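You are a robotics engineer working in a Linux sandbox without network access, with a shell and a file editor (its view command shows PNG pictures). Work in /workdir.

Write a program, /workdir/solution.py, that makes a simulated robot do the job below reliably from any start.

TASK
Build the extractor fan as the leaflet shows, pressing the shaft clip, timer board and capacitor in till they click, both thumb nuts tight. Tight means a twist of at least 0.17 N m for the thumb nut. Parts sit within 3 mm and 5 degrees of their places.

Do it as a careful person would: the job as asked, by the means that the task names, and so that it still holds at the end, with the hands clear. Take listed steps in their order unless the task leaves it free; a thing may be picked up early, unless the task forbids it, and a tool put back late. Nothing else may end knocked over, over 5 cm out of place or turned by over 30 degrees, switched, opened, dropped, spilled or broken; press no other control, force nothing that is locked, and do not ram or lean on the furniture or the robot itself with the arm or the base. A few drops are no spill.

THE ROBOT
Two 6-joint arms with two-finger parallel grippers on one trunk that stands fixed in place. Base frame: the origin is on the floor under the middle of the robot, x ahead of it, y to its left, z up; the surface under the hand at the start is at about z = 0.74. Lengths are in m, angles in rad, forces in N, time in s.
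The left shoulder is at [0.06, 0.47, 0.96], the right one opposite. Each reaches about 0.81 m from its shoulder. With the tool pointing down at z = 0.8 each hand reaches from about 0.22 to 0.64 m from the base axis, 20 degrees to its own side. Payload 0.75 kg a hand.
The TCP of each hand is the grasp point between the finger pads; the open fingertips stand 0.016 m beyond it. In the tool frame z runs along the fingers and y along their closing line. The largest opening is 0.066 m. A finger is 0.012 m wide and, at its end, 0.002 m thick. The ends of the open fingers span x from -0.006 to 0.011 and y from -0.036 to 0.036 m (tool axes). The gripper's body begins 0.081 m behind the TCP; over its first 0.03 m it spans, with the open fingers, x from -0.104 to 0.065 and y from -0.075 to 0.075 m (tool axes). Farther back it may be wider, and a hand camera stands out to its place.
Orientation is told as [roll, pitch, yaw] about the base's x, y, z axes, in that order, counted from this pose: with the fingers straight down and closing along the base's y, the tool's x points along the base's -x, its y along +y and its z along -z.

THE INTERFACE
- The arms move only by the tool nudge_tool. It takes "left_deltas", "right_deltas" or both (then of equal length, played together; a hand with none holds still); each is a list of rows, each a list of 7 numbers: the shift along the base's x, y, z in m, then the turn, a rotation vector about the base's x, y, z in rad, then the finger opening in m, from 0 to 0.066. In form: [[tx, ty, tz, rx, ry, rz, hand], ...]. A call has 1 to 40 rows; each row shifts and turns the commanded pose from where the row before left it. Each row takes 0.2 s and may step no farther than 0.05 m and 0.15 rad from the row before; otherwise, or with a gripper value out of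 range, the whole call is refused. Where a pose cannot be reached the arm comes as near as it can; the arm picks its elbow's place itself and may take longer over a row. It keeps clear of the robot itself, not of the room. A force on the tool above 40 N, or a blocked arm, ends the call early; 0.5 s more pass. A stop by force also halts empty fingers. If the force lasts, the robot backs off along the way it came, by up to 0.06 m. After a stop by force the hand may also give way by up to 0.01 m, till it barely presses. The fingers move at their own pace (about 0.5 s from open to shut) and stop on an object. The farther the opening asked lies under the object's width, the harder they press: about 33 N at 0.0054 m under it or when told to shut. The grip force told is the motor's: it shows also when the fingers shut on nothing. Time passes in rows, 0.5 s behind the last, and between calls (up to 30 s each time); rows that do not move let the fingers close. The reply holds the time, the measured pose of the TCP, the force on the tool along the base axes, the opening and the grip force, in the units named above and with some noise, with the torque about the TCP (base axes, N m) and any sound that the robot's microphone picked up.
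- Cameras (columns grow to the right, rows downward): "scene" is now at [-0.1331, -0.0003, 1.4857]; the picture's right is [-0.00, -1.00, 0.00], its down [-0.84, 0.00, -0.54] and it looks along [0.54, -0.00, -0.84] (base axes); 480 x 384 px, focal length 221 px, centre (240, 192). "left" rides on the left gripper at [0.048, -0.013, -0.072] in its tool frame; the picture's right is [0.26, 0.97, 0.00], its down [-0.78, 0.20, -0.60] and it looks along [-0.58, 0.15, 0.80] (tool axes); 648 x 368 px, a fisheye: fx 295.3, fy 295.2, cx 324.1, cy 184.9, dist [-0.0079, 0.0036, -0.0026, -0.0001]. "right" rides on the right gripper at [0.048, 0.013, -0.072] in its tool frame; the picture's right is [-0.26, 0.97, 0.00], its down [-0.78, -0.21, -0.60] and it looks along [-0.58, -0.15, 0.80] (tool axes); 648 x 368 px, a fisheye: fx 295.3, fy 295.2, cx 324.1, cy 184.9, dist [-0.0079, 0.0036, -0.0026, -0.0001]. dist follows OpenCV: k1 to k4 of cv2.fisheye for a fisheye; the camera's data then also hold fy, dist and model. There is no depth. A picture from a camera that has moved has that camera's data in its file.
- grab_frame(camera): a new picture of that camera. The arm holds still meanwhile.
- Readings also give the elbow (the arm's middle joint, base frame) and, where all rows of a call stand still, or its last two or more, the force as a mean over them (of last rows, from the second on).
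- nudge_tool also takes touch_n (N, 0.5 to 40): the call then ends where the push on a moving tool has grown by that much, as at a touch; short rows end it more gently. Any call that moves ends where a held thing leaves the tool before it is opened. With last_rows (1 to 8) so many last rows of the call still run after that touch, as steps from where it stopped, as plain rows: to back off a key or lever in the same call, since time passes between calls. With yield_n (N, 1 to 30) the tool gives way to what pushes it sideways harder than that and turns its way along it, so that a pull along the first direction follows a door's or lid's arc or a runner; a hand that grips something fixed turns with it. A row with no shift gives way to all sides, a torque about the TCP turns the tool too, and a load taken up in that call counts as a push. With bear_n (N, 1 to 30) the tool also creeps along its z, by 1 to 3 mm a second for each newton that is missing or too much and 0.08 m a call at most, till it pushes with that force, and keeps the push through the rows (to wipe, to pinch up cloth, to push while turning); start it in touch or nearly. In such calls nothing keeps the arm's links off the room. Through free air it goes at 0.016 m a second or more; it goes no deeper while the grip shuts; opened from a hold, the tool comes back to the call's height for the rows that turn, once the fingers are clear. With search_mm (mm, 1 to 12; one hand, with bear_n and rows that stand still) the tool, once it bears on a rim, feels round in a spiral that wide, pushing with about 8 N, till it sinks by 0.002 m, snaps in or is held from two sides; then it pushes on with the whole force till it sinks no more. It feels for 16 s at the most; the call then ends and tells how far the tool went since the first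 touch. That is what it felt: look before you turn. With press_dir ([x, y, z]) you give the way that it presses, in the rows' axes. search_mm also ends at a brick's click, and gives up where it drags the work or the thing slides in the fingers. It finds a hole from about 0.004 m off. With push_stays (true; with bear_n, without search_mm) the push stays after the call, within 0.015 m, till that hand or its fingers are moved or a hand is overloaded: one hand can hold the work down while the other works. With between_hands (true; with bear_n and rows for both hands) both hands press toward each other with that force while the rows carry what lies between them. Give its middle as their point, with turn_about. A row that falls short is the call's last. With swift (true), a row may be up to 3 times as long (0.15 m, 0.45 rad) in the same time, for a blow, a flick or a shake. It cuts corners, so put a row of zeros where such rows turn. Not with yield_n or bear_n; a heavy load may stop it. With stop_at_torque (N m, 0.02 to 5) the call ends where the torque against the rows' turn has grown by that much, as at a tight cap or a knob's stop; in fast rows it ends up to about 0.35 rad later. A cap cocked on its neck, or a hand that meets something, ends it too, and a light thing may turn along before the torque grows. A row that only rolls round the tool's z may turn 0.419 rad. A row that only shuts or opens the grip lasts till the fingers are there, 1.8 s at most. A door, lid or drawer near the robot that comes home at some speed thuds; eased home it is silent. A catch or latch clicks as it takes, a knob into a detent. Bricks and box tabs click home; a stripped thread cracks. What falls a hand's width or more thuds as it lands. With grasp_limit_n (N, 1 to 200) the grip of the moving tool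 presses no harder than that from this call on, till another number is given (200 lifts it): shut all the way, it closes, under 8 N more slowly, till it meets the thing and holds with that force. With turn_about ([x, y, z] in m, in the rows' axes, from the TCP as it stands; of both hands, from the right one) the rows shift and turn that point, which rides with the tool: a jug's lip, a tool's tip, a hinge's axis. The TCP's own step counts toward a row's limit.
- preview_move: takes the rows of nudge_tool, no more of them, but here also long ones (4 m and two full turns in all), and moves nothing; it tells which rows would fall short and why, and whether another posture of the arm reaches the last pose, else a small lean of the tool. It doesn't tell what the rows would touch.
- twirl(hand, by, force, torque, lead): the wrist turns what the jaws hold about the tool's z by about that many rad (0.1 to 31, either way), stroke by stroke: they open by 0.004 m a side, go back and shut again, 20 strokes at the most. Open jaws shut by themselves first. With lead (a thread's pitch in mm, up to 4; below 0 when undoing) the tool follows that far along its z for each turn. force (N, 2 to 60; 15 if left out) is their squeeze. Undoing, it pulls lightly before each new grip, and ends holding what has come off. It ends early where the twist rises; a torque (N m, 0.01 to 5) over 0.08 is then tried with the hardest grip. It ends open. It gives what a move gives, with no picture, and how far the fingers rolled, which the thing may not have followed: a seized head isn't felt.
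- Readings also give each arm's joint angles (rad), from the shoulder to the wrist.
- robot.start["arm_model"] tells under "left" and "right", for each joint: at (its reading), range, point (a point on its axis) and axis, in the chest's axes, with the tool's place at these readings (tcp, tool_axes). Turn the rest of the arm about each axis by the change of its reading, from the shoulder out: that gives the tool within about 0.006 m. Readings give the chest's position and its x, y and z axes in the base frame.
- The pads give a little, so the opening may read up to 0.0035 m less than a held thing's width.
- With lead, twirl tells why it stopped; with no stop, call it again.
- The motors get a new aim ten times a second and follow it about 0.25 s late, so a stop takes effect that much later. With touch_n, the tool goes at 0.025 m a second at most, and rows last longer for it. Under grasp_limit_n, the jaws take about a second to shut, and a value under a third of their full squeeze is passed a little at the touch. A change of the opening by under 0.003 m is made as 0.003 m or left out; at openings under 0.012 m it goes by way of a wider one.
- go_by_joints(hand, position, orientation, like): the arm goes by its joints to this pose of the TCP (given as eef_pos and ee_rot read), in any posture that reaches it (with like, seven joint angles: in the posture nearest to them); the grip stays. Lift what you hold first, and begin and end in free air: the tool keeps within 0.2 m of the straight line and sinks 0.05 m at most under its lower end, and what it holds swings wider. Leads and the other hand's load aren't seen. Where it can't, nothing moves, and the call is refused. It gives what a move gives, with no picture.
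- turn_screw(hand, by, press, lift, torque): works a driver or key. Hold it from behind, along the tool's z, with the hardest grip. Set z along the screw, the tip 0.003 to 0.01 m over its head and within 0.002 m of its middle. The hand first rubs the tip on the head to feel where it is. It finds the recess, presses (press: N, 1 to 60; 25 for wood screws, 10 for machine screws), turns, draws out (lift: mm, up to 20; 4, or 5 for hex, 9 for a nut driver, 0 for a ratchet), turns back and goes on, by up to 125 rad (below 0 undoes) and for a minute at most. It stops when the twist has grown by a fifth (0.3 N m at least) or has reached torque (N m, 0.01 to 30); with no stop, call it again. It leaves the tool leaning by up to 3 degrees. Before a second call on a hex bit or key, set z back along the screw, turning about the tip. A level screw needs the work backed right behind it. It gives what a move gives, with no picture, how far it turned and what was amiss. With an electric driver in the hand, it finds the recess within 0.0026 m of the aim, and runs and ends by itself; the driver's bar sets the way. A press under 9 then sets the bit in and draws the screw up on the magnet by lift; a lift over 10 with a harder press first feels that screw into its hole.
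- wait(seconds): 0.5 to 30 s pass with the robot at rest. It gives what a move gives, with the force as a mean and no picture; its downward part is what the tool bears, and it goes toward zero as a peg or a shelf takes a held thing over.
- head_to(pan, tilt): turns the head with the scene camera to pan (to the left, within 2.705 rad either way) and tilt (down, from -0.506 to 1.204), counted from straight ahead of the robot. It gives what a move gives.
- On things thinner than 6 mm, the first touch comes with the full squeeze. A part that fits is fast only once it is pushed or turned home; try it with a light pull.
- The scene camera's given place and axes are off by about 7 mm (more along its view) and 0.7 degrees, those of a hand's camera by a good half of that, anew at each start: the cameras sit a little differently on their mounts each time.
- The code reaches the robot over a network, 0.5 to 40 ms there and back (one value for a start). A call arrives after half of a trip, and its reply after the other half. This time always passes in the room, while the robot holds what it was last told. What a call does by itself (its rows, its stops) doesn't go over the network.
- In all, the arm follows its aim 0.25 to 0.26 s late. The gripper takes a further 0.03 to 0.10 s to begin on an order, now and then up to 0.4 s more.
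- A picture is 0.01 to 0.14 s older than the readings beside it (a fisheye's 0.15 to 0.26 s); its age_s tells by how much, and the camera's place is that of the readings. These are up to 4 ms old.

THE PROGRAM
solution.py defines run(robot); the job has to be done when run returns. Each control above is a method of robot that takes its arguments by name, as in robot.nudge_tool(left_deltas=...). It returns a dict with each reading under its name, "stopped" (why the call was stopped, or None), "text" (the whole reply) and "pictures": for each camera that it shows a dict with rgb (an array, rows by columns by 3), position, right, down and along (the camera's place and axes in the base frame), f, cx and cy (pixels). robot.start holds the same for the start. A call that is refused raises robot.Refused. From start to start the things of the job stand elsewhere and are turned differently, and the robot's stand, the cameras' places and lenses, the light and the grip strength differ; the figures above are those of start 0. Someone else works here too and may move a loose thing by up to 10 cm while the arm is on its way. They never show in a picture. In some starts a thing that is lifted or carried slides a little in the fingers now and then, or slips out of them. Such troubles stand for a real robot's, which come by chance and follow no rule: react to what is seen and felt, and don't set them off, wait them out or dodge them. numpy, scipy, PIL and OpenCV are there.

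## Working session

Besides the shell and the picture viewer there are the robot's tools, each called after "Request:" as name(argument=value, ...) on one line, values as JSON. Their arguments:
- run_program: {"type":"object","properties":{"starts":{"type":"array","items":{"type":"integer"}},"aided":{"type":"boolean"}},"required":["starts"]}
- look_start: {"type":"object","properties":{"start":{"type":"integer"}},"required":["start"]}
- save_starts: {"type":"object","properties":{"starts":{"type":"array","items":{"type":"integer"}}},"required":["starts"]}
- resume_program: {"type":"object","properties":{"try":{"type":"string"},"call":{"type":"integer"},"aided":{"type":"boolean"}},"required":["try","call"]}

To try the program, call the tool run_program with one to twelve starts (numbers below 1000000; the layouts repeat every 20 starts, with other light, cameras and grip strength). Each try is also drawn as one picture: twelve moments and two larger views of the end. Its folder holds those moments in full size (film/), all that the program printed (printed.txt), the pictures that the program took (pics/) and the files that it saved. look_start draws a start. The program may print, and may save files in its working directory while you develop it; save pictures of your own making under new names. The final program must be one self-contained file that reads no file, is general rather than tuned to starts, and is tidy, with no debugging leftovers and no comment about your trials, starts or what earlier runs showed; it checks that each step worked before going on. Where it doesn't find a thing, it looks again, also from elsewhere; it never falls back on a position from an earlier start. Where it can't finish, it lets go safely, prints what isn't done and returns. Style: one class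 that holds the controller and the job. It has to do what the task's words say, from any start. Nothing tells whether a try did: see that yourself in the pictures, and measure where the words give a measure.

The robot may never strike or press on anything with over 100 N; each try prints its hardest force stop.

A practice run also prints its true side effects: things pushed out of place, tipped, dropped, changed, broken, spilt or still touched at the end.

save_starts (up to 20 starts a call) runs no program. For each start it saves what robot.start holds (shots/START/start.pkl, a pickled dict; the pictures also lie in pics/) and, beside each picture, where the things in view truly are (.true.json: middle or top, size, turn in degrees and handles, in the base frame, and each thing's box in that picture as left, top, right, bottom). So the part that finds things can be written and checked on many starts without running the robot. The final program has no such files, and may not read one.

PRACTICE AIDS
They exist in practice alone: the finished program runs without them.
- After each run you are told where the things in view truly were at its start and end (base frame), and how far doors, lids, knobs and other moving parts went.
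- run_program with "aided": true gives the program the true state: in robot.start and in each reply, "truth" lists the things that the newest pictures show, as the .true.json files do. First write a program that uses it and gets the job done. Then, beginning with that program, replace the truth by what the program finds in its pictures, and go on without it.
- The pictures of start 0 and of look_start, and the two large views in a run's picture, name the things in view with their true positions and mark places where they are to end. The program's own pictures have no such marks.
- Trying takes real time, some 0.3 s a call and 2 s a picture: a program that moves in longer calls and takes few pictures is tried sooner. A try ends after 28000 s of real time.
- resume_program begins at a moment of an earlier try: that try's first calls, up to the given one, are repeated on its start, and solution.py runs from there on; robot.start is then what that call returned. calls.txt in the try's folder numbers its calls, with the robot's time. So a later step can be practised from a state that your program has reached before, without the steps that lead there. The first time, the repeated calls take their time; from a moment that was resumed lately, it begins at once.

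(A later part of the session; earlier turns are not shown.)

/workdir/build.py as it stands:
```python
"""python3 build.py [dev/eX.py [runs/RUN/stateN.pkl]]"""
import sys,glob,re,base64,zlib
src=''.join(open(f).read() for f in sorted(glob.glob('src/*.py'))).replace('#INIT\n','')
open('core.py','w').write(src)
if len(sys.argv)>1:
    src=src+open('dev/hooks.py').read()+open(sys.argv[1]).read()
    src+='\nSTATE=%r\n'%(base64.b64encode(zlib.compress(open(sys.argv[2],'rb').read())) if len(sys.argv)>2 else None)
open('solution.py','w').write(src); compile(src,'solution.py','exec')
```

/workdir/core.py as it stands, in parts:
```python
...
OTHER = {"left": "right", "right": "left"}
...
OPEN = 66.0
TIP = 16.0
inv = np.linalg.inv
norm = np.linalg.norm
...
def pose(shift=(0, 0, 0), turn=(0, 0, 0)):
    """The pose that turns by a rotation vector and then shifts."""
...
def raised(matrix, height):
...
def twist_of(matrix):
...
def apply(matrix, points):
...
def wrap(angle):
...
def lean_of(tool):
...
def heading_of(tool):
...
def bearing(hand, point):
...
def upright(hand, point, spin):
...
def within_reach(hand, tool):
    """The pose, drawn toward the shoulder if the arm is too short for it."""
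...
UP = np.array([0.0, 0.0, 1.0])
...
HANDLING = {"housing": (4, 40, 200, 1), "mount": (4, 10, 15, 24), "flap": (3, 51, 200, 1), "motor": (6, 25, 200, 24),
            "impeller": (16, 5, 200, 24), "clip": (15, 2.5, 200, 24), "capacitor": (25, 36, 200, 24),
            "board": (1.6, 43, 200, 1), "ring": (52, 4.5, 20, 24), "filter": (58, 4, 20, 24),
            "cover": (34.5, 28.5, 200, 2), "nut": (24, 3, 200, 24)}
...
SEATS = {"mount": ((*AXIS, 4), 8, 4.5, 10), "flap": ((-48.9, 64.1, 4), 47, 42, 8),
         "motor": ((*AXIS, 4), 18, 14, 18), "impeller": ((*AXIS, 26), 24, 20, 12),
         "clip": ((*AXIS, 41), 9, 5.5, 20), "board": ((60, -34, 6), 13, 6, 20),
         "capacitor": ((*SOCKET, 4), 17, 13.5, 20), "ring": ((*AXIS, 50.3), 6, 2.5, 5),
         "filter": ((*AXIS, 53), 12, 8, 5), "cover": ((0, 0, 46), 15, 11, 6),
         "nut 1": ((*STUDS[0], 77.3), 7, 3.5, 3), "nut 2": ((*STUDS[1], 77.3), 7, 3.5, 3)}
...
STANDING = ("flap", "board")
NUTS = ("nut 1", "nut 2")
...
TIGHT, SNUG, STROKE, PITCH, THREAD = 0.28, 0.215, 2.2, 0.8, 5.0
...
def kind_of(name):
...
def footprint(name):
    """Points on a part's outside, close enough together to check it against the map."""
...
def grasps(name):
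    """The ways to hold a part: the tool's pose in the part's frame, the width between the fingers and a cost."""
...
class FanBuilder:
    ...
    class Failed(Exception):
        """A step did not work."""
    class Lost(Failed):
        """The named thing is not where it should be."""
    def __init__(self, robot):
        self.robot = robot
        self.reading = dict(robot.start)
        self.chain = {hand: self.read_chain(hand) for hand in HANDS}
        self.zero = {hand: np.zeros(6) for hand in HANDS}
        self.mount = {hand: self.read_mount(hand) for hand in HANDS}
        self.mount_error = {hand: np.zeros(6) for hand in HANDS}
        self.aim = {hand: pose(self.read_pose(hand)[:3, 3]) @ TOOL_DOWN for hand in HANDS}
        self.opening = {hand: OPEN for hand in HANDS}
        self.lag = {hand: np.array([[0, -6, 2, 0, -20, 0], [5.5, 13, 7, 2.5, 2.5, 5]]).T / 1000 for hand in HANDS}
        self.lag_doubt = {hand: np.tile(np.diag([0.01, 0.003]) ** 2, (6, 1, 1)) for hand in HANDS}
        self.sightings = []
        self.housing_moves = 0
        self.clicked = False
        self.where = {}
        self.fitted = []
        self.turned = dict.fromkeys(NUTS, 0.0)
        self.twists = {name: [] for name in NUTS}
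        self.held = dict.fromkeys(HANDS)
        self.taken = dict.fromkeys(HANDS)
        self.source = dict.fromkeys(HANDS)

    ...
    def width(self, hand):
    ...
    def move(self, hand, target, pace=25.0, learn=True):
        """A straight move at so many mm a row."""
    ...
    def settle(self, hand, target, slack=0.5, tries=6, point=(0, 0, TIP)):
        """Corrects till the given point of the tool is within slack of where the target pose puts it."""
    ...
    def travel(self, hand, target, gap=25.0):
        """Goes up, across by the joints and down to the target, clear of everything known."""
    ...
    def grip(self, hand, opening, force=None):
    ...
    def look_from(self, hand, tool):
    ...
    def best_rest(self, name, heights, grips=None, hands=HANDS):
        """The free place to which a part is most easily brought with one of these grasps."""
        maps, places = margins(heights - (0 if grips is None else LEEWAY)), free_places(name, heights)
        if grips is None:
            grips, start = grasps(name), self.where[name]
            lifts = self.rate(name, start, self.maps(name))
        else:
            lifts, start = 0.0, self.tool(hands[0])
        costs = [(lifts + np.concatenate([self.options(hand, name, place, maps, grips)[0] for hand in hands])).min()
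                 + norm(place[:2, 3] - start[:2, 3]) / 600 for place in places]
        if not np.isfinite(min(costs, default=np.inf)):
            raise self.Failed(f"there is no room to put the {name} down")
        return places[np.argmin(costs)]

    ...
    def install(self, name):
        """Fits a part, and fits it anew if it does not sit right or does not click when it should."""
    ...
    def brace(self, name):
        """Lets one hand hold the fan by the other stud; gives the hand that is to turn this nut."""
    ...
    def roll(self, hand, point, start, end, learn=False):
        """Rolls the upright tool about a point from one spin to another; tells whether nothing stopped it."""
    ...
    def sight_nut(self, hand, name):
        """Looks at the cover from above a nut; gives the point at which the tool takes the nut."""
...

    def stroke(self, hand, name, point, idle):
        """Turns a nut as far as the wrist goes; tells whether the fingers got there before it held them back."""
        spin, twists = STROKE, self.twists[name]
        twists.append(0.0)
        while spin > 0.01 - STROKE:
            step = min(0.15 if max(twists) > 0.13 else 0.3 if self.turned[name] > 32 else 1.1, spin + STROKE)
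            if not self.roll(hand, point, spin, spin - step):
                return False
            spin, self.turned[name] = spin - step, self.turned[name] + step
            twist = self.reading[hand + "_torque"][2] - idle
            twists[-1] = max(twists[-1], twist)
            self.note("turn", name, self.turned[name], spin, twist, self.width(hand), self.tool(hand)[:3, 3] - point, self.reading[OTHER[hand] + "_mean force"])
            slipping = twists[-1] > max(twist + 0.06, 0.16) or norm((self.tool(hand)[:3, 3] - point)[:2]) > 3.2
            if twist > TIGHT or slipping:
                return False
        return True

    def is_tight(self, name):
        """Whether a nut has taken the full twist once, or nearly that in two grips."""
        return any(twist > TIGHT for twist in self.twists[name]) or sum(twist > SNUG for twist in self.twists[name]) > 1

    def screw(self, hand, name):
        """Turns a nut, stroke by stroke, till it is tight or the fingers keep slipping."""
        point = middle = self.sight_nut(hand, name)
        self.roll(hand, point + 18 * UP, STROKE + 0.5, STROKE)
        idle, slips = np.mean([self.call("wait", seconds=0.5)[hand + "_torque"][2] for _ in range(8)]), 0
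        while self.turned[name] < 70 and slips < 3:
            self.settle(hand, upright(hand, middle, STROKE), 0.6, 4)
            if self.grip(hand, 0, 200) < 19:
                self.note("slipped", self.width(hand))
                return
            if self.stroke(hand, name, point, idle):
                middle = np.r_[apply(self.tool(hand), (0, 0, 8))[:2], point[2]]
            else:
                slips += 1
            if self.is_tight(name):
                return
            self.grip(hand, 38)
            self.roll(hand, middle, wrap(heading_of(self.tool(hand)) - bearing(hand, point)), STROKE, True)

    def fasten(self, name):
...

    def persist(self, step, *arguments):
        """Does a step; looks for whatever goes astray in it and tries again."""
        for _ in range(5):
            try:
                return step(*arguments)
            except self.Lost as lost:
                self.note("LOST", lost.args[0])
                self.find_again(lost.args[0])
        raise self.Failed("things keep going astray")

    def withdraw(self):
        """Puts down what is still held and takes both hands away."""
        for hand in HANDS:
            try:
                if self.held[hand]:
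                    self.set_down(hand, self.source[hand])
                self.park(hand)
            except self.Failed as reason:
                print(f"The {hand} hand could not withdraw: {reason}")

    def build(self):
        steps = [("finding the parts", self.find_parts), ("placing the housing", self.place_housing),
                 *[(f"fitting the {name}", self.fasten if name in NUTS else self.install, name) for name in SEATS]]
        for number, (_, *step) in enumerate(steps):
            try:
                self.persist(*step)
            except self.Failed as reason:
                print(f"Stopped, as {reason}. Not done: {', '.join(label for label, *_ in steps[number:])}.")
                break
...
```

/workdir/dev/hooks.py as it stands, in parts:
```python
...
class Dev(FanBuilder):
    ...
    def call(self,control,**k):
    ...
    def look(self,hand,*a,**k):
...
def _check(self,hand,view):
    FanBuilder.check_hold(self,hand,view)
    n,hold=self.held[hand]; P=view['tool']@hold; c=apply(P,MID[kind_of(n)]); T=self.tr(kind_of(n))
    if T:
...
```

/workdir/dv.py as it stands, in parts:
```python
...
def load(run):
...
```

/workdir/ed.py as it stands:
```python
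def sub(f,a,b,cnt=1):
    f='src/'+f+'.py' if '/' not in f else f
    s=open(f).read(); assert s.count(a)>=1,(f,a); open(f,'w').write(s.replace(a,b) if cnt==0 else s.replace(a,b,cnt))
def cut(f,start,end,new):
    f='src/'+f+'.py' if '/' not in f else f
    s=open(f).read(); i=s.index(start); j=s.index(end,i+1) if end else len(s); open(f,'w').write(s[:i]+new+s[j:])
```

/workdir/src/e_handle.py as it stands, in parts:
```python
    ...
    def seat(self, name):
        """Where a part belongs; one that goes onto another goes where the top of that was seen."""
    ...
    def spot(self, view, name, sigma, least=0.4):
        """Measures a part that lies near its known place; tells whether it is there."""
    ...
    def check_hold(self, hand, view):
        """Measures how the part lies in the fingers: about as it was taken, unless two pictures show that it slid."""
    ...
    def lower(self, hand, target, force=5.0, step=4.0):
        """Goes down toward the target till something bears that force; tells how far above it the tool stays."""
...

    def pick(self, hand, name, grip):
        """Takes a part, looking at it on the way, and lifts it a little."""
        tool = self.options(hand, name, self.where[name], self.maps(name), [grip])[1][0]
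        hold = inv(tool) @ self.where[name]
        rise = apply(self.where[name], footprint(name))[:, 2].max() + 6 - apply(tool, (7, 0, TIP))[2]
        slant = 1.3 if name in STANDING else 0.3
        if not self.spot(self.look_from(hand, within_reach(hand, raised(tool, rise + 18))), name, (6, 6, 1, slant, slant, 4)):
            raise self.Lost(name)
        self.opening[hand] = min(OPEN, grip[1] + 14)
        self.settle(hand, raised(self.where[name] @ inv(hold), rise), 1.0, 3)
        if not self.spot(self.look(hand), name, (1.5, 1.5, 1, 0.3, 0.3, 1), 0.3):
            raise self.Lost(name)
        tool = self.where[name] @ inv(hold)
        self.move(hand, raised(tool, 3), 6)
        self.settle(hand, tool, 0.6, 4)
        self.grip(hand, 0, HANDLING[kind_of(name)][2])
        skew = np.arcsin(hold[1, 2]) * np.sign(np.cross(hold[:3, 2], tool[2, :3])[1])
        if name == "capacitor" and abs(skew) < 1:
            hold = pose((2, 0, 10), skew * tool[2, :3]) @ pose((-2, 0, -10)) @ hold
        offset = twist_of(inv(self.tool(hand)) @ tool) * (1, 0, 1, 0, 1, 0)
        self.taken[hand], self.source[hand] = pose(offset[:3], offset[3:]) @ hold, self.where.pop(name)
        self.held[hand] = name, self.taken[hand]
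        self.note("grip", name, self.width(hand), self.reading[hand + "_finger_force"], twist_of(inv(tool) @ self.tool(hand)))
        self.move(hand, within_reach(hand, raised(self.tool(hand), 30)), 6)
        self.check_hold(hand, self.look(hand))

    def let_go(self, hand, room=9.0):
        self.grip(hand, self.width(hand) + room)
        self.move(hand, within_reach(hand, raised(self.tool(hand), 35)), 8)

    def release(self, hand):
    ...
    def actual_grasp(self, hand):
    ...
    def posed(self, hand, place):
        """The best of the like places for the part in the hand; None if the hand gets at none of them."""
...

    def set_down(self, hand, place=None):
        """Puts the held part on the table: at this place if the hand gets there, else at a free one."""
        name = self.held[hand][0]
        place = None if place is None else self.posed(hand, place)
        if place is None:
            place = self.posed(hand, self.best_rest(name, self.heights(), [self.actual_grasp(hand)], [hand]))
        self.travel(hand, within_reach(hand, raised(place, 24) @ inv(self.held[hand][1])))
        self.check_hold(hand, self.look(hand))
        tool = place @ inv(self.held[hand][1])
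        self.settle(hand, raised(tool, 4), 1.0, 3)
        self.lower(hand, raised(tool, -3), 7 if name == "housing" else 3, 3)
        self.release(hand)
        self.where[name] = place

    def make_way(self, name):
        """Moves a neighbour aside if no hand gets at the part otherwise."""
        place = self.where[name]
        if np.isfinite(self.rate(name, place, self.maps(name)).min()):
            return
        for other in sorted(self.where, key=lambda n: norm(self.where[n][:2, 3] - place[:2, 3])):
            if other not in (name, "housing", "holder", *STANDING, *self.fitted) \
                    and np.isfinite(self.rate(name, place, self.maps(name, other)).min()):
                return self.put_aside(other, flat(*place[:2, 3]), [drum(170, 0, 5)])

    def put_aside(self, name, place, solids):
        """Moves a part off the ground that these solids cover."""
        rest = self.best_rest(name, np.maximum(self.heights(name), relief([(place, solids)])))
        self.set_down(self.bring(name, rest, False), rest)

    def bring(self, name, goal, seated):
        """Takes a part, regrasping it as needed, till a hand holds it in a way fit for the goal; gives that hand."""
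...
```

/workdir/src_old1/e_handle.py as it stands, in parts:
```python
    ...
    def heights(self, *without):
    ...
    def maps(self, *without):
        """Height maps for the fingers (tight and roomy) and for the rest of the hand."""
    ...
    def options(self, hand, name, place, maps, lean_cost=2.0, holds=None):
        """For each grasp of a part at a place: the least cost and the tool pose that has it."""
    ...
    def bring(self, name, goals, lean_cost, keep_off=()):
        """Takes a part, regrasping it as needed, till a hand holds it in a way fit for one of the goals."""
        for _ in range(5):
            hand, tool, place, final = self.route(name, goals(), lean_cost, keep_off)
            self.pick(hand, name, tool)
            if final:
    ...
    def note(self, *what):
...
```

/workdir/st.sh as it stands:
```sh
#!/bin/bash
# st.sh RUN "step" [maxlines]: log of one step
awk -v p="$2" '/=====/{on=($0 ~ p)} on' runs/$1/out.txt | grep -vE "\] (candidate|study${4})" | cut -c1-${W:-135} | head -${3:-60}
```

Request:
run_program(starts=[8,10,11,15], aided=true)

```text
start 8: the program ran to its end; ended at 1768 s after 1030 calls; force stops 0; side effects: none; picture: runs/030_start8/film.png
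truly, at the start (base frame, m): fan housing middle [0.401, 0.252, 0.782], turned -180.0 degrees; draught flap middle [0.321, 0.003, 0.781], turned -76.0 degrees; rubber motor mount middle [0.56, -0.009, 0.748], turned -149.0 degrees; fan motor middle [0.593, 0.333, 0.763], turned -105.0 degrees; blue impeller middle [0.342, 0.457, 0.75], turned 92.0 degrees; grey inlet ring middle [0.67, 0.49, 0.747], turned -176.0 degrees; round lint filter middle [0.361, -0.195, 0.747], turned -109.0 degrees; grille cover middle [0.608, -0.191, 0.76], turned -80.0 degrees; timer board middle [0.361, 0.013, 0.779], turned -166.0 degrees; capacitor middle [0.46, -0.103, 0.752], turned -54.0 degrees; thumb nut middle [0.443, 0.121, 0.747], turned 45.0 degrees; small slotted holder middle [0.343, 0.008, 0.756], turned -76.0 degrees
truly, at the end (base frame, m): fan housing middle [0.3, 0.149, 0.782], turned 13.0 degrees; grey inlet ring middle [0.282, 0.134, 0.797], turned 107.0 degrees; round lint filter middle [0.282, 0.135, 0.8], turned 23.0 degrees; grille cover middle [0.303, 0.138, 0.806], turned 13.0 degrees; timer board middle [0.374, 0.119, 0.775], turned 13.0 degrees; thumb nut middle [0.243, 0.063, 0.819], turned -35.0 degrees; thumb nut middle [0.363, 0.213, 0.819], turned 62.0 degrees
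The fan is built.

start 10: the program ran to its end; ended at 2076 s after 1258 calls; force stops 0; side effects: none; picture: runs/030_start10/film.png
truly, at the start (base frame, m): fan housing middle [0.593, 0.178, 0.782], turned 72.0 degrees; draught flap middle [0.379, -0.013, 0.781], turned -92.0 degrees; rubber motor mount middle [0.578, 0.478, 0.748], turned 37.0 degrees; fan motor middle [0.576, 0.379, 0.763], turned -115.0 degrees; blue impeller middle [0.471, 0.63, 0.75], turned 17.0 degrees; grey inlet ring middle [0.627, 0.599, 0.747], turned 113.0 degrees; round lint filter middle [0.353, -0.221, 0.747], turned -95.0 degrees; grille cover middle [0.635, -0.125, 0.76], turned 80.0 degrees; red shaft clip middle [0.695, 0.322, 0.746], turned 151.0 degrees; timer board middle [0.421, -0.014, 0.779], turned 178.0 degrees; capacitor middle [0.515, 0.019, 0.752], turned -168.0 degrees; thumb nut middle [0.217, 0.324, 0.747], turned -79.0 degrees; thumb nut middle [0.447, 0.277, 0.747], turned -147.0 degrees; small slotted holder middle [0.402, -0.013, 0.756], turned -92.0 degrees
truly, at the end (base frame, m): fan housing middle [0.316, 0.136, 0.782], turned 32.0 degrees; grey inlet ring middle [0.304, 0.114, 0.797], turned 47.0 degrees; round lint filter middle [0.305, 0.114, 0.8], turned -167.0 degrees; grille cover middle [0.321, 0.127, 0.806], turned 33.0 degrees; thumb nut middle [0.291, 0.036, 0.819], turned 7.0 degrees; thumb nut middle [0.353, 0.217, 0.819], turned -160.0 degrees
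truly, parts that move: second oak table power points switch turns from -7 (shut) to 7 (open) degrees: 7 at the start, 7 to 7 on the way, 7 at the end
The fan is built.

start 11: the program ran to its end; ended at 1772 s after 1025 calls; force stops 0; side effects: none; picture: runs/030_start11/film.png
truly, at the start (base frame, m): fan housing middle [0.517, 0.221, 0.782], turned 15.0 degrees; draught flap middle [0.413, -0.159, 0.781], turned -96.0 degrees; rubber motor mount middle [0.284, -0.043, 0.748], turned -161.0 degrees; fan motor middle [0.335, 0.144, 0.763], turned 82.0 degrees; blue impeller middle [0.32, 0.239, 0.75], turned -100.0 degrees; grey inlet ring middle [0.303, 0.423, 0.747], turned -72.0 degrees; round lint filter middle [0.331, -0.239, 0.747], turned -49.0 degrees; grille cover middle [0.602, -0.212, 0.76], turned -95.0 degrees; red shaft clip middle [0.49, 0.034, 0.746], turned -142.0 degrees; timer board middle [0.454, -0.163, 0.779], turned 174.0 degrees; capacitor middle [0.641, -0.027, 0.752], turned 98.0 degrees; thumb nut middle [0.521, 0.362, 0.747], turned 23.0 degrees; thumb nut middle [0.549, 0.487, 0.747], turned 101.0 degrees; small slotted holder middle [0.435, -0.161, 0.756], turned -96.0 degrees
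truly, at the end (base frame, m): fan housing middle [0.326, 0.016, 0.782], turned 176.0 degrees; draught flap middle [0.371, -0.04, 0.775], turned 176.0 degrees; grey inlet ring middle [0.349, 0.026, 0.797], turned -121.0 degrees; round lint filter middle [0.349, 0.026, 0.8], turned 7.0 degrees; grille cover middle [0.327, 0.027, 0.806], turned -4.0 degrees; timer board middle [0.264, 0.066, 0.775], turned 176.0 degrees; capacitor middle [0.266, 0.006, 0.771], turned 133.0 degrees; thumb nut middle [0.406, 0.082, 0.819], turned -24.0 degrees; thumb nut middle [0.248, -0.027, 0.819], turned 28.0 degrees
The fan is built.

start 15: the program ran to its end; ended at 784 s after 477 calls; force stops 0; side effects: wf capacitor is still touched; picture: runs/030_start15/film.png
truly, at the start (base frame, m): fan housing middle [0.512, 0.198, 0.782], turned -90.0 degrees; draught flap middle [0.391, -0.032, 0.781], turned -73.0 degrees; rubber motor mount middle [0.698, 0.439, 0.748], turned -79.0 degrees; fan motor middle [0.39, 0.196, 0.763], turned 177.0 degrees; blue impeller middle [0.388, 0.39, 0.75], turned 55.0 degrees; grey inlet ring middle [0.592, 0.374, 0.747], turned -84.0 degrees; round lint filter middle [0.525, -0.29, 0.747], turned -61.0 degrees; grille cover middle [0.598, -0.14, 0.76], turned -3.0 degrees; red shaft clip middle [0.536, 0.508, 0.746], turned -38.0 degrees; timer board middle [0.431, -0.02, 0.779], turned -163.0 degrees; capacitor middle [0.587, 0.006, 0.752], turned 180.0 degrees; thumb nut middle [0.354, 0.476, 0.747], turned 136.0 degrees; thumb nut middle [0.658, 0.238, 0.747], turned -111.0 degrees; small slotted holder middle [0.413, -0.025, 0.756], turned -73.0 degrees
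truly, at the end (base frame, m): fan housing middle [0.32, 0.103, 0.782], turned 31.0 degrees; blue impeller middle [0.307, 0.082, 0.776], turned 9.0 degrees; round lint filter middle [0.525, -0.29, 0.747], turned -61.0 degrees; grille cover middle [0.598, -0.14, 0.76], turned -3.0 degrees; timer board middle [0.399, 0.098, 0.775], turned 32.0 degrees; capacitor middle [0.597, -0.004, 0.815], turned -115.0 degrees; thumb nut middle [0.658, 0.238, 0.747], turned -111.0 degrees; small slotted holder middle [0.413, -0.025, 0.756], turned -74.0 degrees; leaflet middle [0.823, 0.129, 0.873], turned -88.0 degrees
Stopped, as there is no room to put the capacitor down. Not done: fitting the capacitor, fitting the ring, fitting the filter, fitting the cover, fitting the nut 1, fitting the nut 2.
The left hand could not withdraw: there is no room to put the capacitor down
```

```bash
cd /workdir && python3 sm.py 030; W=170 ./st.sh 030_start15 "install capacitor" 60 | grep -v "lower\|bear"
```

```text
## 030_start10
[72] stand [335. 120.] 30.0 [] 21.5 
[238] motor: LOST motor x2
[240] motor: found again motor [ 7.58 85.07  0.05]
[250] motor: !! nudge_tool stopped in row 8 (left hand): the held thing left the tool; the commanded pose is now the measured one ['stopped in 
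[252] motor: found again motor [-0.58 -0.29 -0.02]
[662] nut 1: !! nudge_tool stopped in row 6 (left hand): the held thing left the tool; the commanded pose is now the measured one ['stopped in 
[662] nut 1: LOST nut 1
[664] nut 1: found again nut 1 [ 0.12 -0.75  0.1 ]
1258 calls 2076s cpu 126.23
moun:p4,t0,t0,S4/0 flap:p-1 moto:p-1 impe:p-0 clip:p0* boar:p1* capa:relay,relay,p0* ring:p-0 filt:relay,p-0 cove:p-0 nut 1:p1,T0.06@11,T0.08@31,T0.35@39 nut 2:p1,T0.25@39
true moun 1.4/2 | holdy -0.0 -0.3
## 030_start11
errors {'housing': 14, 'cover': 10, 'board': 11, 'flap': 8, 'ring': 12, 'impeller': 10, 'filter': 9, 'capacitor': 13, 'mount': 9, 'clip': 11, 'nut 1': 19, 'nut 2': 15, 'motor': 9, 'holder': 8}
[64] stand [315.  30.] 180.0 ['mount'] 20.9 
1025 calls 1772s cpu 151.13
moun:p-0,t-0,t2 flap:p-3,S3/2 moto:p-4,S3/1 impe:p0 clip:p-1* boar:E-4/-0,E-33/-1,p-3*,S3/1 capa:E4/0,E5/-0,relay,E2/-2,E-31/-1,relay,E4/-0,E3/-0,E3/1,p0* ring:E2/0,p-0 filt:p-0 cove:E4/1,p-0 nut 1:E3/0,E4/0,p-0,T0.27@39 nut 2:p-1,T0.27@39
true  | holdy 0.2 -0.5
## 030_start15
errors {'housing': 8, 'cover': 7, 'board': 11, 'flap': 7, 'ring': 10, 'impeller': 9, 'filter': 8, 'capacitor': 8, 'mount': 12, 'clip': 10, 'nut 1': 10, 'nut 2': 10, 'motor': 9, 'holder': 9}
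[65] stand [335.  90.] 30.0 ['motor'] 26.5 
[269] motor: LOST motor
[271] motor: found again motor [ 56.05 -69.84   0.14]
[477] capacitor: SLID capacitor
[477] capacitor: no clear pose capacitor x2
[477] capacitor: FAILED there is no room to put the capacitor down
477 calls 784s cpu 112.12
moun:relay,p0,t1,t2 flap:p-0 moto:p-2 impe:p0 clip:p-2,t2* boar:p0* capa:relay,E-34/10
true  | holdy 0.1
## 030_start8
errors {'housing': 11, 'cover': 10, 'board': 12, 'flap': 13, 'ring': 11, 'impeller': 11, 'filter': 11, 'capacitor': 11, 'mount': 13, 'clip': 12, 'nut 1': 12, 'nut 2': 11, 'motor': 11, 'holder': 13}
[65] stand [315. 135.] 15.0 [] 20.66 
[147] mount: SLID mount
[147] mount: no clear pose mount
1030 calls 1768s cpu 147.16
moun:relay,E-28/2,p-0,t1,t3 flap:E-29/1,p1 moto:E-33/0,p-1 impe:p0 clip:E-3/1,E-33/1,p-0* boar:p1* capa:relay,p1* ring:E3/0,p0 filt:p-1 cove:p0 nut 1:p-1,T0.25@39,T0.33@40 nut 2:p-0,T0.31@38
true moun 0.7/2 | holdy 0.4 -0.5
[464 761s] ===== install capacitor
[464 761s] route capacitor left 73 23.55 [480.  327.  752.5] False
[466 772s] spot capacitor [0.5  0.04 0.02] [0.   0.11 0.01] found 91 match 0.90
[469 774s] spot capacitor [ 0.47 -0.14 -0.04] [-0.   -0.01  0.11] found 106 match 0.90
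[473 780s] grip capacitor 23.4 30.7 [-1.19 -0.65  0.14  0.    0.   -0.  ]
[475 782s] hold capacitor [-0.15 -0.02 -0.3 ] [-0.01  0.25 -0.01] found 20 match 0.26 slid [-7.69  0.23 10.35] [-0.23 10.01 -0.14] found 58 match 0.85
[477 784s] hold again capacitor [-0.22 -0.11 -0.31] [-0.01  0.25 -0.01] found 21 match 0.27 slid [-0.2   0.05  0.24] [-0.14 -0.02 -0.08] found 54 match 0.80
[477 784s] SLID capacitor
[477 784s] inhand capacitor below tcp -23.3 tilt 90 100.0 err [  0.     0.   -34.44] w 23.4
[477 784s] no clear pose capacitor
[477 784s] FAILED there is no room to put the capacitor down
[477 784s] no clear pose capacitor
[477 784s] cpu 112.12
```

```bash
cd /workdir && cat > t54.py <<'E'
from ds import *
b,V=load('030_start15')
G=grasps('capacitor'); print(len(G)); g=G[73]; print(g[0].round(2),g[1:])
for v in V:
    if v['n'] in(469,475,477):
        T=[t for t in v['truth'] if 'capacitor' in t['name']][0]; print(v['n'],'tool',v['tool'][:3,3],'head',np.degrees(heading_of(v['tool'])),'lean',lean_of(v['tool']),T['centre'],T['yaw'],T['tilt'])
        if 'capacitor' in v['where']: P=v['where']['capacitor']; print(' where',apply(P,(0,0,27)),P[:3,2])
        if v['held']['left']: P=v['tool']@v['held']['left'][1]; print(' held',apply(P,(0,0,27)),P[:3,2])
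        for n,P in v.get('fits',[]): print(' fit',apply(P,(0,0,27)),P[:3,2], 'in tool',apply(inv(v['tool'])@P,(0,0,27)))
E
python3 t54.py; python3 dv.py 030_start15 "(469,475)" 2.2 2 "(620,520)"; grep -n "def best_rest" -A16 src/de_plan.py | head -3
```

```text
95
[[ 0.79  0.    0.62 -7.73]
 [ 0.24  0.92 -0.31  2.59]
 [-0.57  0.39  0.73  7.88]
 [ 0.    0.    0.    1.  ]] (54, 4.2)
469 tool [573.97   3.65 786.5 ] head -23.908998984258204 lean 0.9031950046850651 [0.587, 0.006, 0.752] 180.0 90
 where [593.03   0.78 753.13] [ 1.   -0.02 -0.  ]
 fit [593.5    0.64 753.09] [ 1.   -0.02 -0.  ] in tool [14.41  5.27 35.66]
475 tool [575.29   1.71 791.7 ] head -23.582557772260305 lean 0.9058440991707774 [0.596, -0.004, 0.784] -115.0 90
 held [592.47  -5.93 783.12] [ 0.92 -0.4   0.  ]
 fit [592.33  -5.89 783.37] [ 0.92 -0.4  -0.  ] in tool [-4.96 -0.02 19.83]
 fit [603.97 -10.67 780.55] [ 0.9  -0.39 -0.17] in tool [-10.5    0.29  31.47]
477 tool [576.06   1.62 822.31] head -23.222032366230483 lean 0.9079319579405686 [0.597, -0.004, 0.815] -115.0 90
 held [593.29  -5.95 813.77] [ 0.92 -0.39  0.  ]
 fit [593.15  -5.99 814.07] [ 0.92 -0.39 -0.  ] in tool [-5.02 -0.1  19.82]
 fit [605.16 -10.64 811.24] [ 0.91 -0.38 -0.17] in tool [-10.71   0.41  31.7 ]
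62:    def best_rest(self, name, heights, grips=None, hands=HANDS):
63-        """The free place to which a part is most easily brought with one of these grasps."""
64-        maps, places = margins(heights - (0 if grips is None else LEEWAY)), free_places(name, heights)
```

View /workdir/pics/m.png

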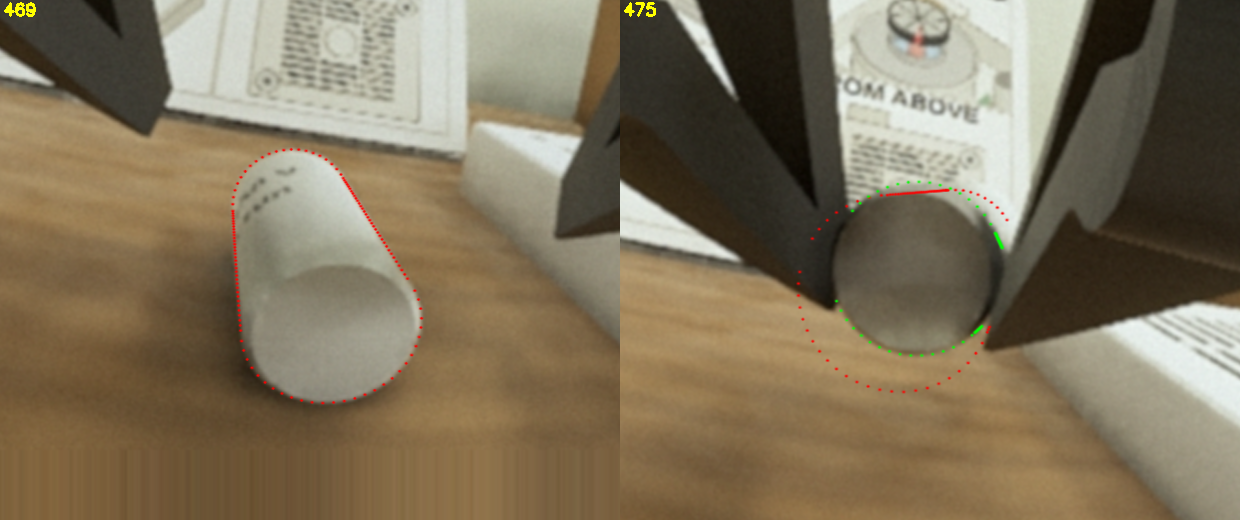

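```bash
cd /workdir && W=120 ./st.sh 030_start10 "fasten nut 1" 200 | grep -E "turn|brace|tightened|slipped|!!" | cut -d' ' -f1,3- | sed 's/turn nut 1//' | head -70; W=120 ./st.sh 030_start8 "fasten nut 1" 200 | grep -E "turn|brace|tightened|slipped|!!" | cut -d' ' -f1,3- | sed 's/turn nut 1//' | tail -32
```

```text
[662   !! nudge_tool stopped in row 6 (left hand): the held thing left the tool; the commanded pose is now the me
[716 brace right 0.14 0.4 3.9 [-0.32  0.01 -0.05]
[734  1.1 1.1 0.05 23.0 [-2.7   1.54 -0.22] [0.14, 1.7, 9.28]
[735  2.2 0.0 0.02 23.0 [-4.35  1.54 -0.03] [0.87, 2.56, 8.43]
[742  3.3 1.1 0.06 22.1 [-2.62  0.7   0.01] [0.49, 2.6, 7.79]
[743  4.4 0.0 0.03 22.1 [-3.35  1.53  0.2 ] [0.67, 2.48, 8.46]
[750  5.5 1.1 0.03 22.8 [-1.13 -0.52 -0.07] [0.89, 2.62, 7.22]
[751  6.6 0.0 0.06 22.8 [-1.35  0.73 -0.18] [1.11, 2.14, 8.99]
[752  7.7 -1.1 0.06 22.8 [ 0.61  0.74 -0.27] [1.27, 3.08, 6.43]
[753  8.8 -2.2 0.05 22.8 [ 1.    0.24 -0.23] [0.95, 2.27, 8.9]
[761  9.9 1.1 0.02 22.8 [-1.82  1.5   0.42] [-0.2, 1.44, 9.4]
[762  11.0 0.0 0.03 22.8 [-3.85  0.73  0.09] [0.95, 2.61, 7.11]
[768 tightened nut 1 [0.05 0.06 0.06 0.03] 0.06
[779 brace right 0.13 0.4 3.9 [ 0.34 -0.45 -0.48]
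[798  12.1 1.1 0.02 22.1 [0.42 0.22 0.37] [-0.72, 0.08, 9.67]
[799  13.2 0.0 0.03 22.1 [-2.92 -0.46  0.63] [-0.96, -0.44, 10.42]
[800  14.3 -1.1 0.02 22.1 [-2.57 -1.45  0.3 ] [-0.19, 0.24, 7.09]
[801  15.4 -2.2 0.01 22.1 [-2.36 -0.9   0.05] [0.4, -0.16, 6.9]
[809  16.5 1.1 0.02 21.9 [-2.49 -0.26  0.03] [-0.07, -0.1, 8.38]
[810  17.6 0.0 0.05 21.9 [-2.53  0.13  0.06] [0.5, 0.55, 7.3]
[811  18.7 -1.1 0.02 21.9 [-1.47 -0.27  0.03] [0.58, 1.38, 6.06]
[812  19.8 -2.2 0.03 21.9 [-1.18 -0.55 -0.1 ] [-0.14, 0.49, 7.23]
[817  20.9 1.1 0.02 21.9 [-2.48  0.64 -0.36] [0.32, 0.18, 7.43]
[818  22.0 0.0 0.08 21.9 [-4.82  0.34 -0.38] [0.1, 0.93, 8.23]
[826  23.1 1.1 0.07 23.0 [-1.59 -0.68  0.51] [0.94, 0.33, 6.06]
[827  24.2 0.0 0.02 23.0 [-2.02 -0.46  0.43] [0.76, 0.25, 7.83]
[828  25.3 -1.1 0.05 23.0 [-0.57 -0.77  0.52] [-0.75, 0.05, 7.85]
[829  26.4 -2.2 0.06 23.0 [ 0.12 -0.87  0.18] [0.52, -0.16, 7.01]
[837  27.5 1.1 0.04 23.0 [-2.49  0.83 -0.56] [-0.56, -0.02, 8.95]
[838  28.6 0.0 0.06 23.0 [-4.33 -0.07  0.33] [-0.76, -0.44, 10.54]
[842  29.7 1.1 0.05 22.1 [-2.39  0.21  0.06] [-0.28, 0.66, 6.97]
[843  30.8 0.0 0.06 22.1 [-3.83  0.32  0.45] [-0.45, 0.96, 7.09]
[849 tightened nut 1 [0.08 0.07 0.06 0.06] 0.08
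[861 brace right 0.13 0.4 3.9 [0.02 1.67 1.69]
[880  31.9 1.1 0.01 22.8 [-3.5   1.37 -0.41] [-0.28, 1.06, 10.51]
[888  33.0 1.1 -0.02 22.1 [-0.11 -0.24  0.25] [0.73, 1.52, 7.69]
[889  33.3 0.8 -0.0 22.1 [-0.72 -0.37  0.04] [-0.68, 1.52, 8.44]
[890  33.6 0.5 0.07 22.1 [-1.13 -0.58  0.04] [0.65, 1.7, 8.31]
[891  33.9 0.2 0.07 22.1 [-1.64 -0.8   0.34] [-0.25, 2.16, 7.66]
[892  34.2 -0.1 0.04 22.1 [-1.07 -1.65  0.18] [0.75, 1.98, 6.64]
[893  34.5 -0.4 0.04 22.1 [-1.07 -1.97  0.18] [1.18, 1.35, 7.73]
[894  34.8 -0.7 -0.01 22.1 [-1.39 -2.2   0.2 ] [1.2, 2.13, 5.72]
[895  35.1 -1.0 0.08 22.1 [-1.2  -2.41  0.12] [1.17, 1.96, 6.24]
[896  35.4 -1.3 0.04 22.1 [-1.61 -2.33  0.14] [0.53, 1.48, 7.34]
[897  35.7 -1.6 0.05 22.1 [-1.51 -2.22  0.07] [0.31, 1.81, 7.63]
[898  36.0 -1.9 0.02 22.1 [-1.51 -2.02  0.06] [0.72, 1.34, 8.15]
[899  36.3 -2.2 0.03 22.1 [-0.9  -1.79 -0.04] [0.45, 1.42, 8.18]
[907  36.6 1.9 -0.0 21.9 [-0.63 -1.26 -0.29] [0.12, 1.9, 8.63]
[908  36.9 1.6 -0.0 21.9 [-1.43 -0.97 -0.5 ] [0.87, 1.44, 6.73]
[909  37.2 1.3 0.05 21.9 [-1.63 -0.85 -0.51] [0.42, 1.45, 7.85]
[910  37.5 1.0 0.06 21.9 [-2.42 -0.35 -0.14] [0.41, 1.34, 9.53]
[911  37.8 0.7 0.15 21.9 [-2.34 -0.18 -0.13] [-0.11, 1.38, 7.73]
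[912  37.95 0.55 0.1 22.1 [-2.42 -0.16 -0.06] [0.8, 1.63, 6.87]
[913  38.1 0.4 0.23 22.1 [-2.83  0.04 -0.06] [0.87, 2.61, 6.13]
[914  38.25 0.25 0.2 22.5 [-3.43  0.33 -0.08] [0.59, 1.97, 6.46]
[919  38.4 2.05 0.11 23.0 [-0.72 -0.35 -0.01] [0.15, 2.37, 7.58]
[920  38.55 1.9 0.03 22.5 [-0.43 -0.07 -0.09] [0.22, 1.71, 6.81]
[921  38.7 1.75 0.06 22.1 [-0.6   0.19 -0.13] [0.02, 1.96, 8.22]
[922  38.85 1.6 0.35 22.3 [-1.31 -0.22 -0.23] [-0.03, 2.48, 7.76]
[926 tightened nut 1 [0.01 0.08 0.23 0.35] 0.35
[775  33.0 0.0 0.05 22.0 [-1.26 -1.01 -0.64] [0.62, 2.11, 9.06]
[776  33.3 -0.3 0.03 22.0 [-1.71 -0.46 -0.6 ] [0.13, 2.54, 9.35]
[777  33.6 -0.6 -0.01 22.0 [-1.84 -0.26 -0.72] [0.17, 1.94, 9.68]
[778  33.9 -0.9 -0.02 22.0 [-2.06 -0.08 -0.64] [0.39, 1.87, 9.42]
[779  34.2 -1.2 0.02 22.0 [-1.94 -0.08 -0.63] [0.51, 2.54, 9.14]
[780  34.5 -1.5 0.03 22.0 [-2.04  0.03 -0.73] [0.12, 2.95, 9.03]
[781  34.8 -1.8 0.01 22.0 [-1.83 -0.07 -0.62] [1.03, 3.17, 8.54]
[782  35.1 -2.1 0.05 22.0 [-1.83 -0.17 -0.62] [1.33, 3.14, 8.75]
[783  35.2 -2.2 -0.01 22.0 [-1.64 -0.26 -0.62] [0.98, 2.75, 8.44]
[789  35.5 1.9 0.01 22.0 [-1.   -0.83 -0.07] [0.31, 2.4, 9.13]
[790  35.8 1.6 0.02 22.0 [-0.92 -0.91 -0.18] [0.95, 2.13, 9.38]
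[791  36.1 1.3 0.02 22.0 [-0.99 -0.92 -0.16] [0.55, 2.4, 10.2]
[792  36.4 1.0 0.0 22.0 [-1.02 -0.91 -0.08] [0.24, 2.47, 9.52]
[793  36.7 0.7 0.0 22.0 [-1.   -0.81 -0.17] [0.25, 2.15, 9.38]
[794  37.0 0.4 -0.01 22.0 [-1.02 -0.92 -0.08] [0.46, 2.1, 9.17]
[795  37.3 0.1 0.0 22.0 [-1.01 -0.93 -0.18] [0.07, 1.96, 9.18]
[796  37.6 -0.2 0.04 22.0 [-0.88 -1.1  -0.15] [0.74, 2.2, 9.12]
[797  37.9 -0.5 0.1 22.0 [-0.76 -1.21 -0.13] [0.5, 2.54, 8.79]
[798  38.2 -0.8 0.24 22.0 [-0.64 -0.72 -0.03] [-0.11, 2.32, 9.38]
[799  38.35 -0.95 0.25 22.4 [ 0.37 -0.59 -0.03] [-0.21, 1.69, 9.44]
[800  38.5 -1.1 0.14 22.2 [ 0.67  1.5  -0.14] [-0.11, 1.96, 8.92]
[805  38.65 2.05 0.2 22.9 [-0.27 -0.81  0.05] [1.15, 2.8, 7.73]
[806  38.8 1.9 0.12 22.7 [ 0.61 -0.57 -0.47] [0.49, 2.16, 9.62]
[814  38.95 2.05 0.19 22.9 [-1.34 -0.64  0.58] [0.09, 2.72, 7.84]
[815  39.1 1.9 0.12 22.7 [-0.82 -0.84  0.38] [0.46, 2.24, 8.14]
[821 tightened nut 1 [0.05 0.25 0.2  0.19] 0.25
[834 brace right 0.18 0.4 4.0 [-0.01 -0.7  -0.38]
[853  39.25 2.05 0.15 22.9 [0.14 0.36 0.11] [0.51, 2.99, 9.78]
[854  39.4 1.9 0.08 22.4 [0.37 0.27 0.14] [0.05, 3.07, 10.23]
[855  39.55 1.75 0.21 22.0 [ 0.41 -0.52 -0.02] [0.27, 2.78, 10.08]
[856  39.7 1.6 0.33 22.0 [ 0.04 -1.42  0.02] [0.2, 3.13, 9.97]
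[860 tightened nut 1 [0.25 0.2  0.19 0.33] 0.33
```

```bash
cd /workdir && cat > /tmp/e1.py <<'E'
from ed import *
cut('f_job','    def stroke(self','    def persist(','''    def stroke(self, hand, name, point, idle):
        """Turns a nut till the wrist is at its end, or is drawn aside; tells whether the nut held the fingers back."""
        spin, twists, peak = STROKE, self.twists[name], 0.0
        while spin > 0.01 - STROKE:
            step = min(0.15 if max(twists) > 0.13 else 0.3 if self.turned[name] > 32 else 1.1, spin + STROKE)
            if not self.roll(hand, point, spin, spin - step):
                return True
            spin, self.turned[name] = spin - step, self.turned[name] + step
            twists.append(self.reading[hand + "_torque"][2] - idle)
            peak, drift = max(peak, twists[-1]), norm((self.tool(hand)[:3, 3] - point)[:2])
            self.note("turn", name, self.turned[name], spin, twists[-1], self.width(hand), self.tool(hand)[:3, 3] - point, self.reading[OTHER[hand] + "_mean force"])
            if peak > TIGHT or peak > max(twists[-1] + 0.06, 0.16) or drift > (3.5 if peak > 0.16 else 5):
                break
        return peak > 0.16

    def is_tight(self, name):
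        """Whether a nut has taken the full twist once, or nearly that three times."""
        return max(self.twists[name]) > TIGHT or sum(twist > SNUG for twist in self.twists[name]) > 2

    def screw(self, hand, name):
        """Turns a nut, stroke by stroke, till it is tight or the fingers keep slipping."""
        point = middle = self.sight_nut(hand, name)
        self.roll(hand, point + 18 * UP, STROKE + 0.5, STROKE)
        idle, slips = np.mean([self.call("wait", seconds=0.5)[hand + "_torque"][2] for _ in range(8)]), 0
        while self.turned[name] < 70 and slips < 4:
            self.settle(hand, upright(hand, middle, STROKE), 0.6, 4)
            if self.grip(hand, 0, 200) < 19:
                self.note("slipped", self.width(hand))
                return
            if self.stroke(hand, name, point, idle):
                slips += 1
            else:
                middle = np.r_[(apply(self.tool(hand), (0, 0, 8)) + middle)[:2] / 2, point[2]]
            if self.is_tight(name):
                return
            self.grip(hand, 38)
            self.roll(hand, middle, wrap(heading_of(self.tool(hand)) - bearing(hand, point)), STROKE, True)

    def fasten(self, name):
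        """Puts a thumb nut on its stud and screws it tight while the other hand holds the fan."""
        for _ in range(4):
            self.install(name)
            hand = self.brace(name)
            try:
                self.screw(hand, name)
            finally:
                for each in (hand, OTHER[hand]):
                    self.let_go(each, 14)
                self.where[name] = self.seat(name)
            self.note("tightened", name, np.array(self.twists[name][-4:]), max(self.twists[name]))
            if self.is_tight(name):
                return

    def check_nuts(self):
        for name in NUTS:
            if not self.is_tight(name):
                raise self.Failed(f"{name} took a twist of only {max(self.twists[name]):.2f} N m")

''')
sub('d_robot','self.twists = {name: [] for name in NUTS}','self.twists = {name: [0.0] for name in NUTS}')
sub('f_job','''name) for name in SEATS]]''','''name) for name in SEATS],
                 ("getting both nuts tight", self.check_nuts)]''')
sub('f_job','self.set_down(hand, self.source[hand])','self.put_back(hand)')
cut('e_handle','    def pick(self, hand, name, grip):','    def let_go(','''    def pick(self, hand, name, grip):
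        """Takes a part, looking at it on the way, and lifts it a little; one that lies askew is only squared up."""
        tool = self.options(hand, name, self.where[name], self.maps(name), [grip])[1][0]
        hold = inv(tool) @ self.where[name]
        rise = apply(self.where[name], footprint(name))[:, 2].max() + 6 - apply(tool, (7, 0, TIP))[2]
        slant = 1.3 if name in STANDING else 0.3
        if not self.spot(self.look_from(hand, within_reach(hand, raised(tool, rise + 18))), name, (6, 6, 1, slant, slant, 4)):
            raise self.Lost(name)
        self.opening[hand] = min(OPEN, grip[1] + 14)
        self.settle(hand, raised(self.where[name] @ inv(hold), rise), 1.0, 3)
        if not self.spot(self.look(hand), name, (1.5, 1.5, 1, 0.3, 0.3, 1), 0.3):
            raise self.Lost(name)
        tool = self.where[name] @ inv(hold)
        self.move(hand, raised(tool, 3), 6)
        self.settle(hand, tool, 0.6, 4)
        self.grip(hand, 0, HANDLING[kind_of(name)][2])
        if 0.3 < abs(hold[1, 2]) < 0.9:
            self.let_go(hand)
            raise self.Lost(name)
        self.source[hand] = self.tool(hand)
        offset = twist_of(inv(self.source[hand]) @ tool) * (1, 0, 1, 0, 1, 0)
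        self.taken[hand] = pose(offset[:3], offset[3:]) @ hold
        self.held[hand] = name, self.taken[hand]
        del self.where[name]
        self.note("grip", name, self.width(hand), self.reading[hand + "_finger_force"], twist_of(inv(tool) @ self.tool(hand)))
        self.move(hand, within_reach(hand, raised(self.tool(hand), 30)), 6)
        self.check_hold(hand, self.look(hand))

''')
cut('e_handle','    def set_down(self','    def make_way','''    def set_down(self, hand, place=None):
        """Puts the held part on the table: at this place if the hand gets there, else at a free one or at its last."""
        name = self.held[hand][0]
        place = None if place is None else self.posed(hand, place)
        if place is None:
            rest = self.best_rest(name, self.heights(), [self.actual_grasp(hand)], [hand])
            place = None if rest is None else self.posed(hand, rest)
        if place is None:
            self.put_back(hand)
            raise self.Lost(name)
        self.travel(hand, within_reach(hand, raised(place, 24) @ inv(self.held[hand][1])))
        self.check_hold(hand, self.look(hand))
        tool = place @ inv(self.held[hand][1])
        self.settle(hand, raised(tool, 4), 1.0, 3)
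        self.lower(hand, raised(tool, -3), 7 if name == "housing" else 3, 3)
        self.release(hand)
        self.where[name] = place

    def put_back(self, hand):
        """Returns the held part to where it was taken."""
        tool = self.source[hand]
        self.travel(hand, within_reach(hand, raised(tool, 40)))
        self.settle(hand, raised(tool, 25), 0.6, 4)
        self.lower(hand, raised(tool, -2), 7 if self.held[hand][0] == "housing" else 3, 3)
        self.release(hand)

''')
sub('e_handle','''        self.set_down(self.bring(name, rest, False), rest)''','''        if rest is None:
            raise self.Failed(f"there is no room to put the {name} aside")
        self.set_down(self.bring(name, rest, False), rest)''')
sub('de_plan','''        if not np.isfinite(min(costs, default=np.inf)):
            raise self.Failed(f"there is no room to put the {name} down")
        return places[np.argmin(costs)]''','''        return places[np.argmin(costs)] if np.isfinite(min(costs, default=np.inf)) else None''')
sub('de_plan','"""The free place to which a part is most easily brought with one of these grasps."""','"""The free place to which a part is most easily brought with one of these grasps; None if there is none."""')
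sub('f_job','for _ in range(5):\n            try:\n                return step','for _ in range(8):\n            try:\n                return step')
sub('dev/hooks.py','''    n,hold=self.held[hand]; P=''','''    view=self.views[-1]; n,hold=self.held[hand]; P=''')
E
PYTHONPATH=. python3 /tmp/e1.py && python3 build.py dev/full.py; sed -n '/def blockers/,/^$/p' src/e_handle.py | head -3; python3 - <<'E'
import re
s=open('/workdir/sm.py').read()
print('ok')
E
```

```text
    def blockers(self, view, *without):
        if "cover" in without and "cover" in self.fitted:
            without = set(without) | {"housing", *self.fitted} - set(NUTS)
ok
```

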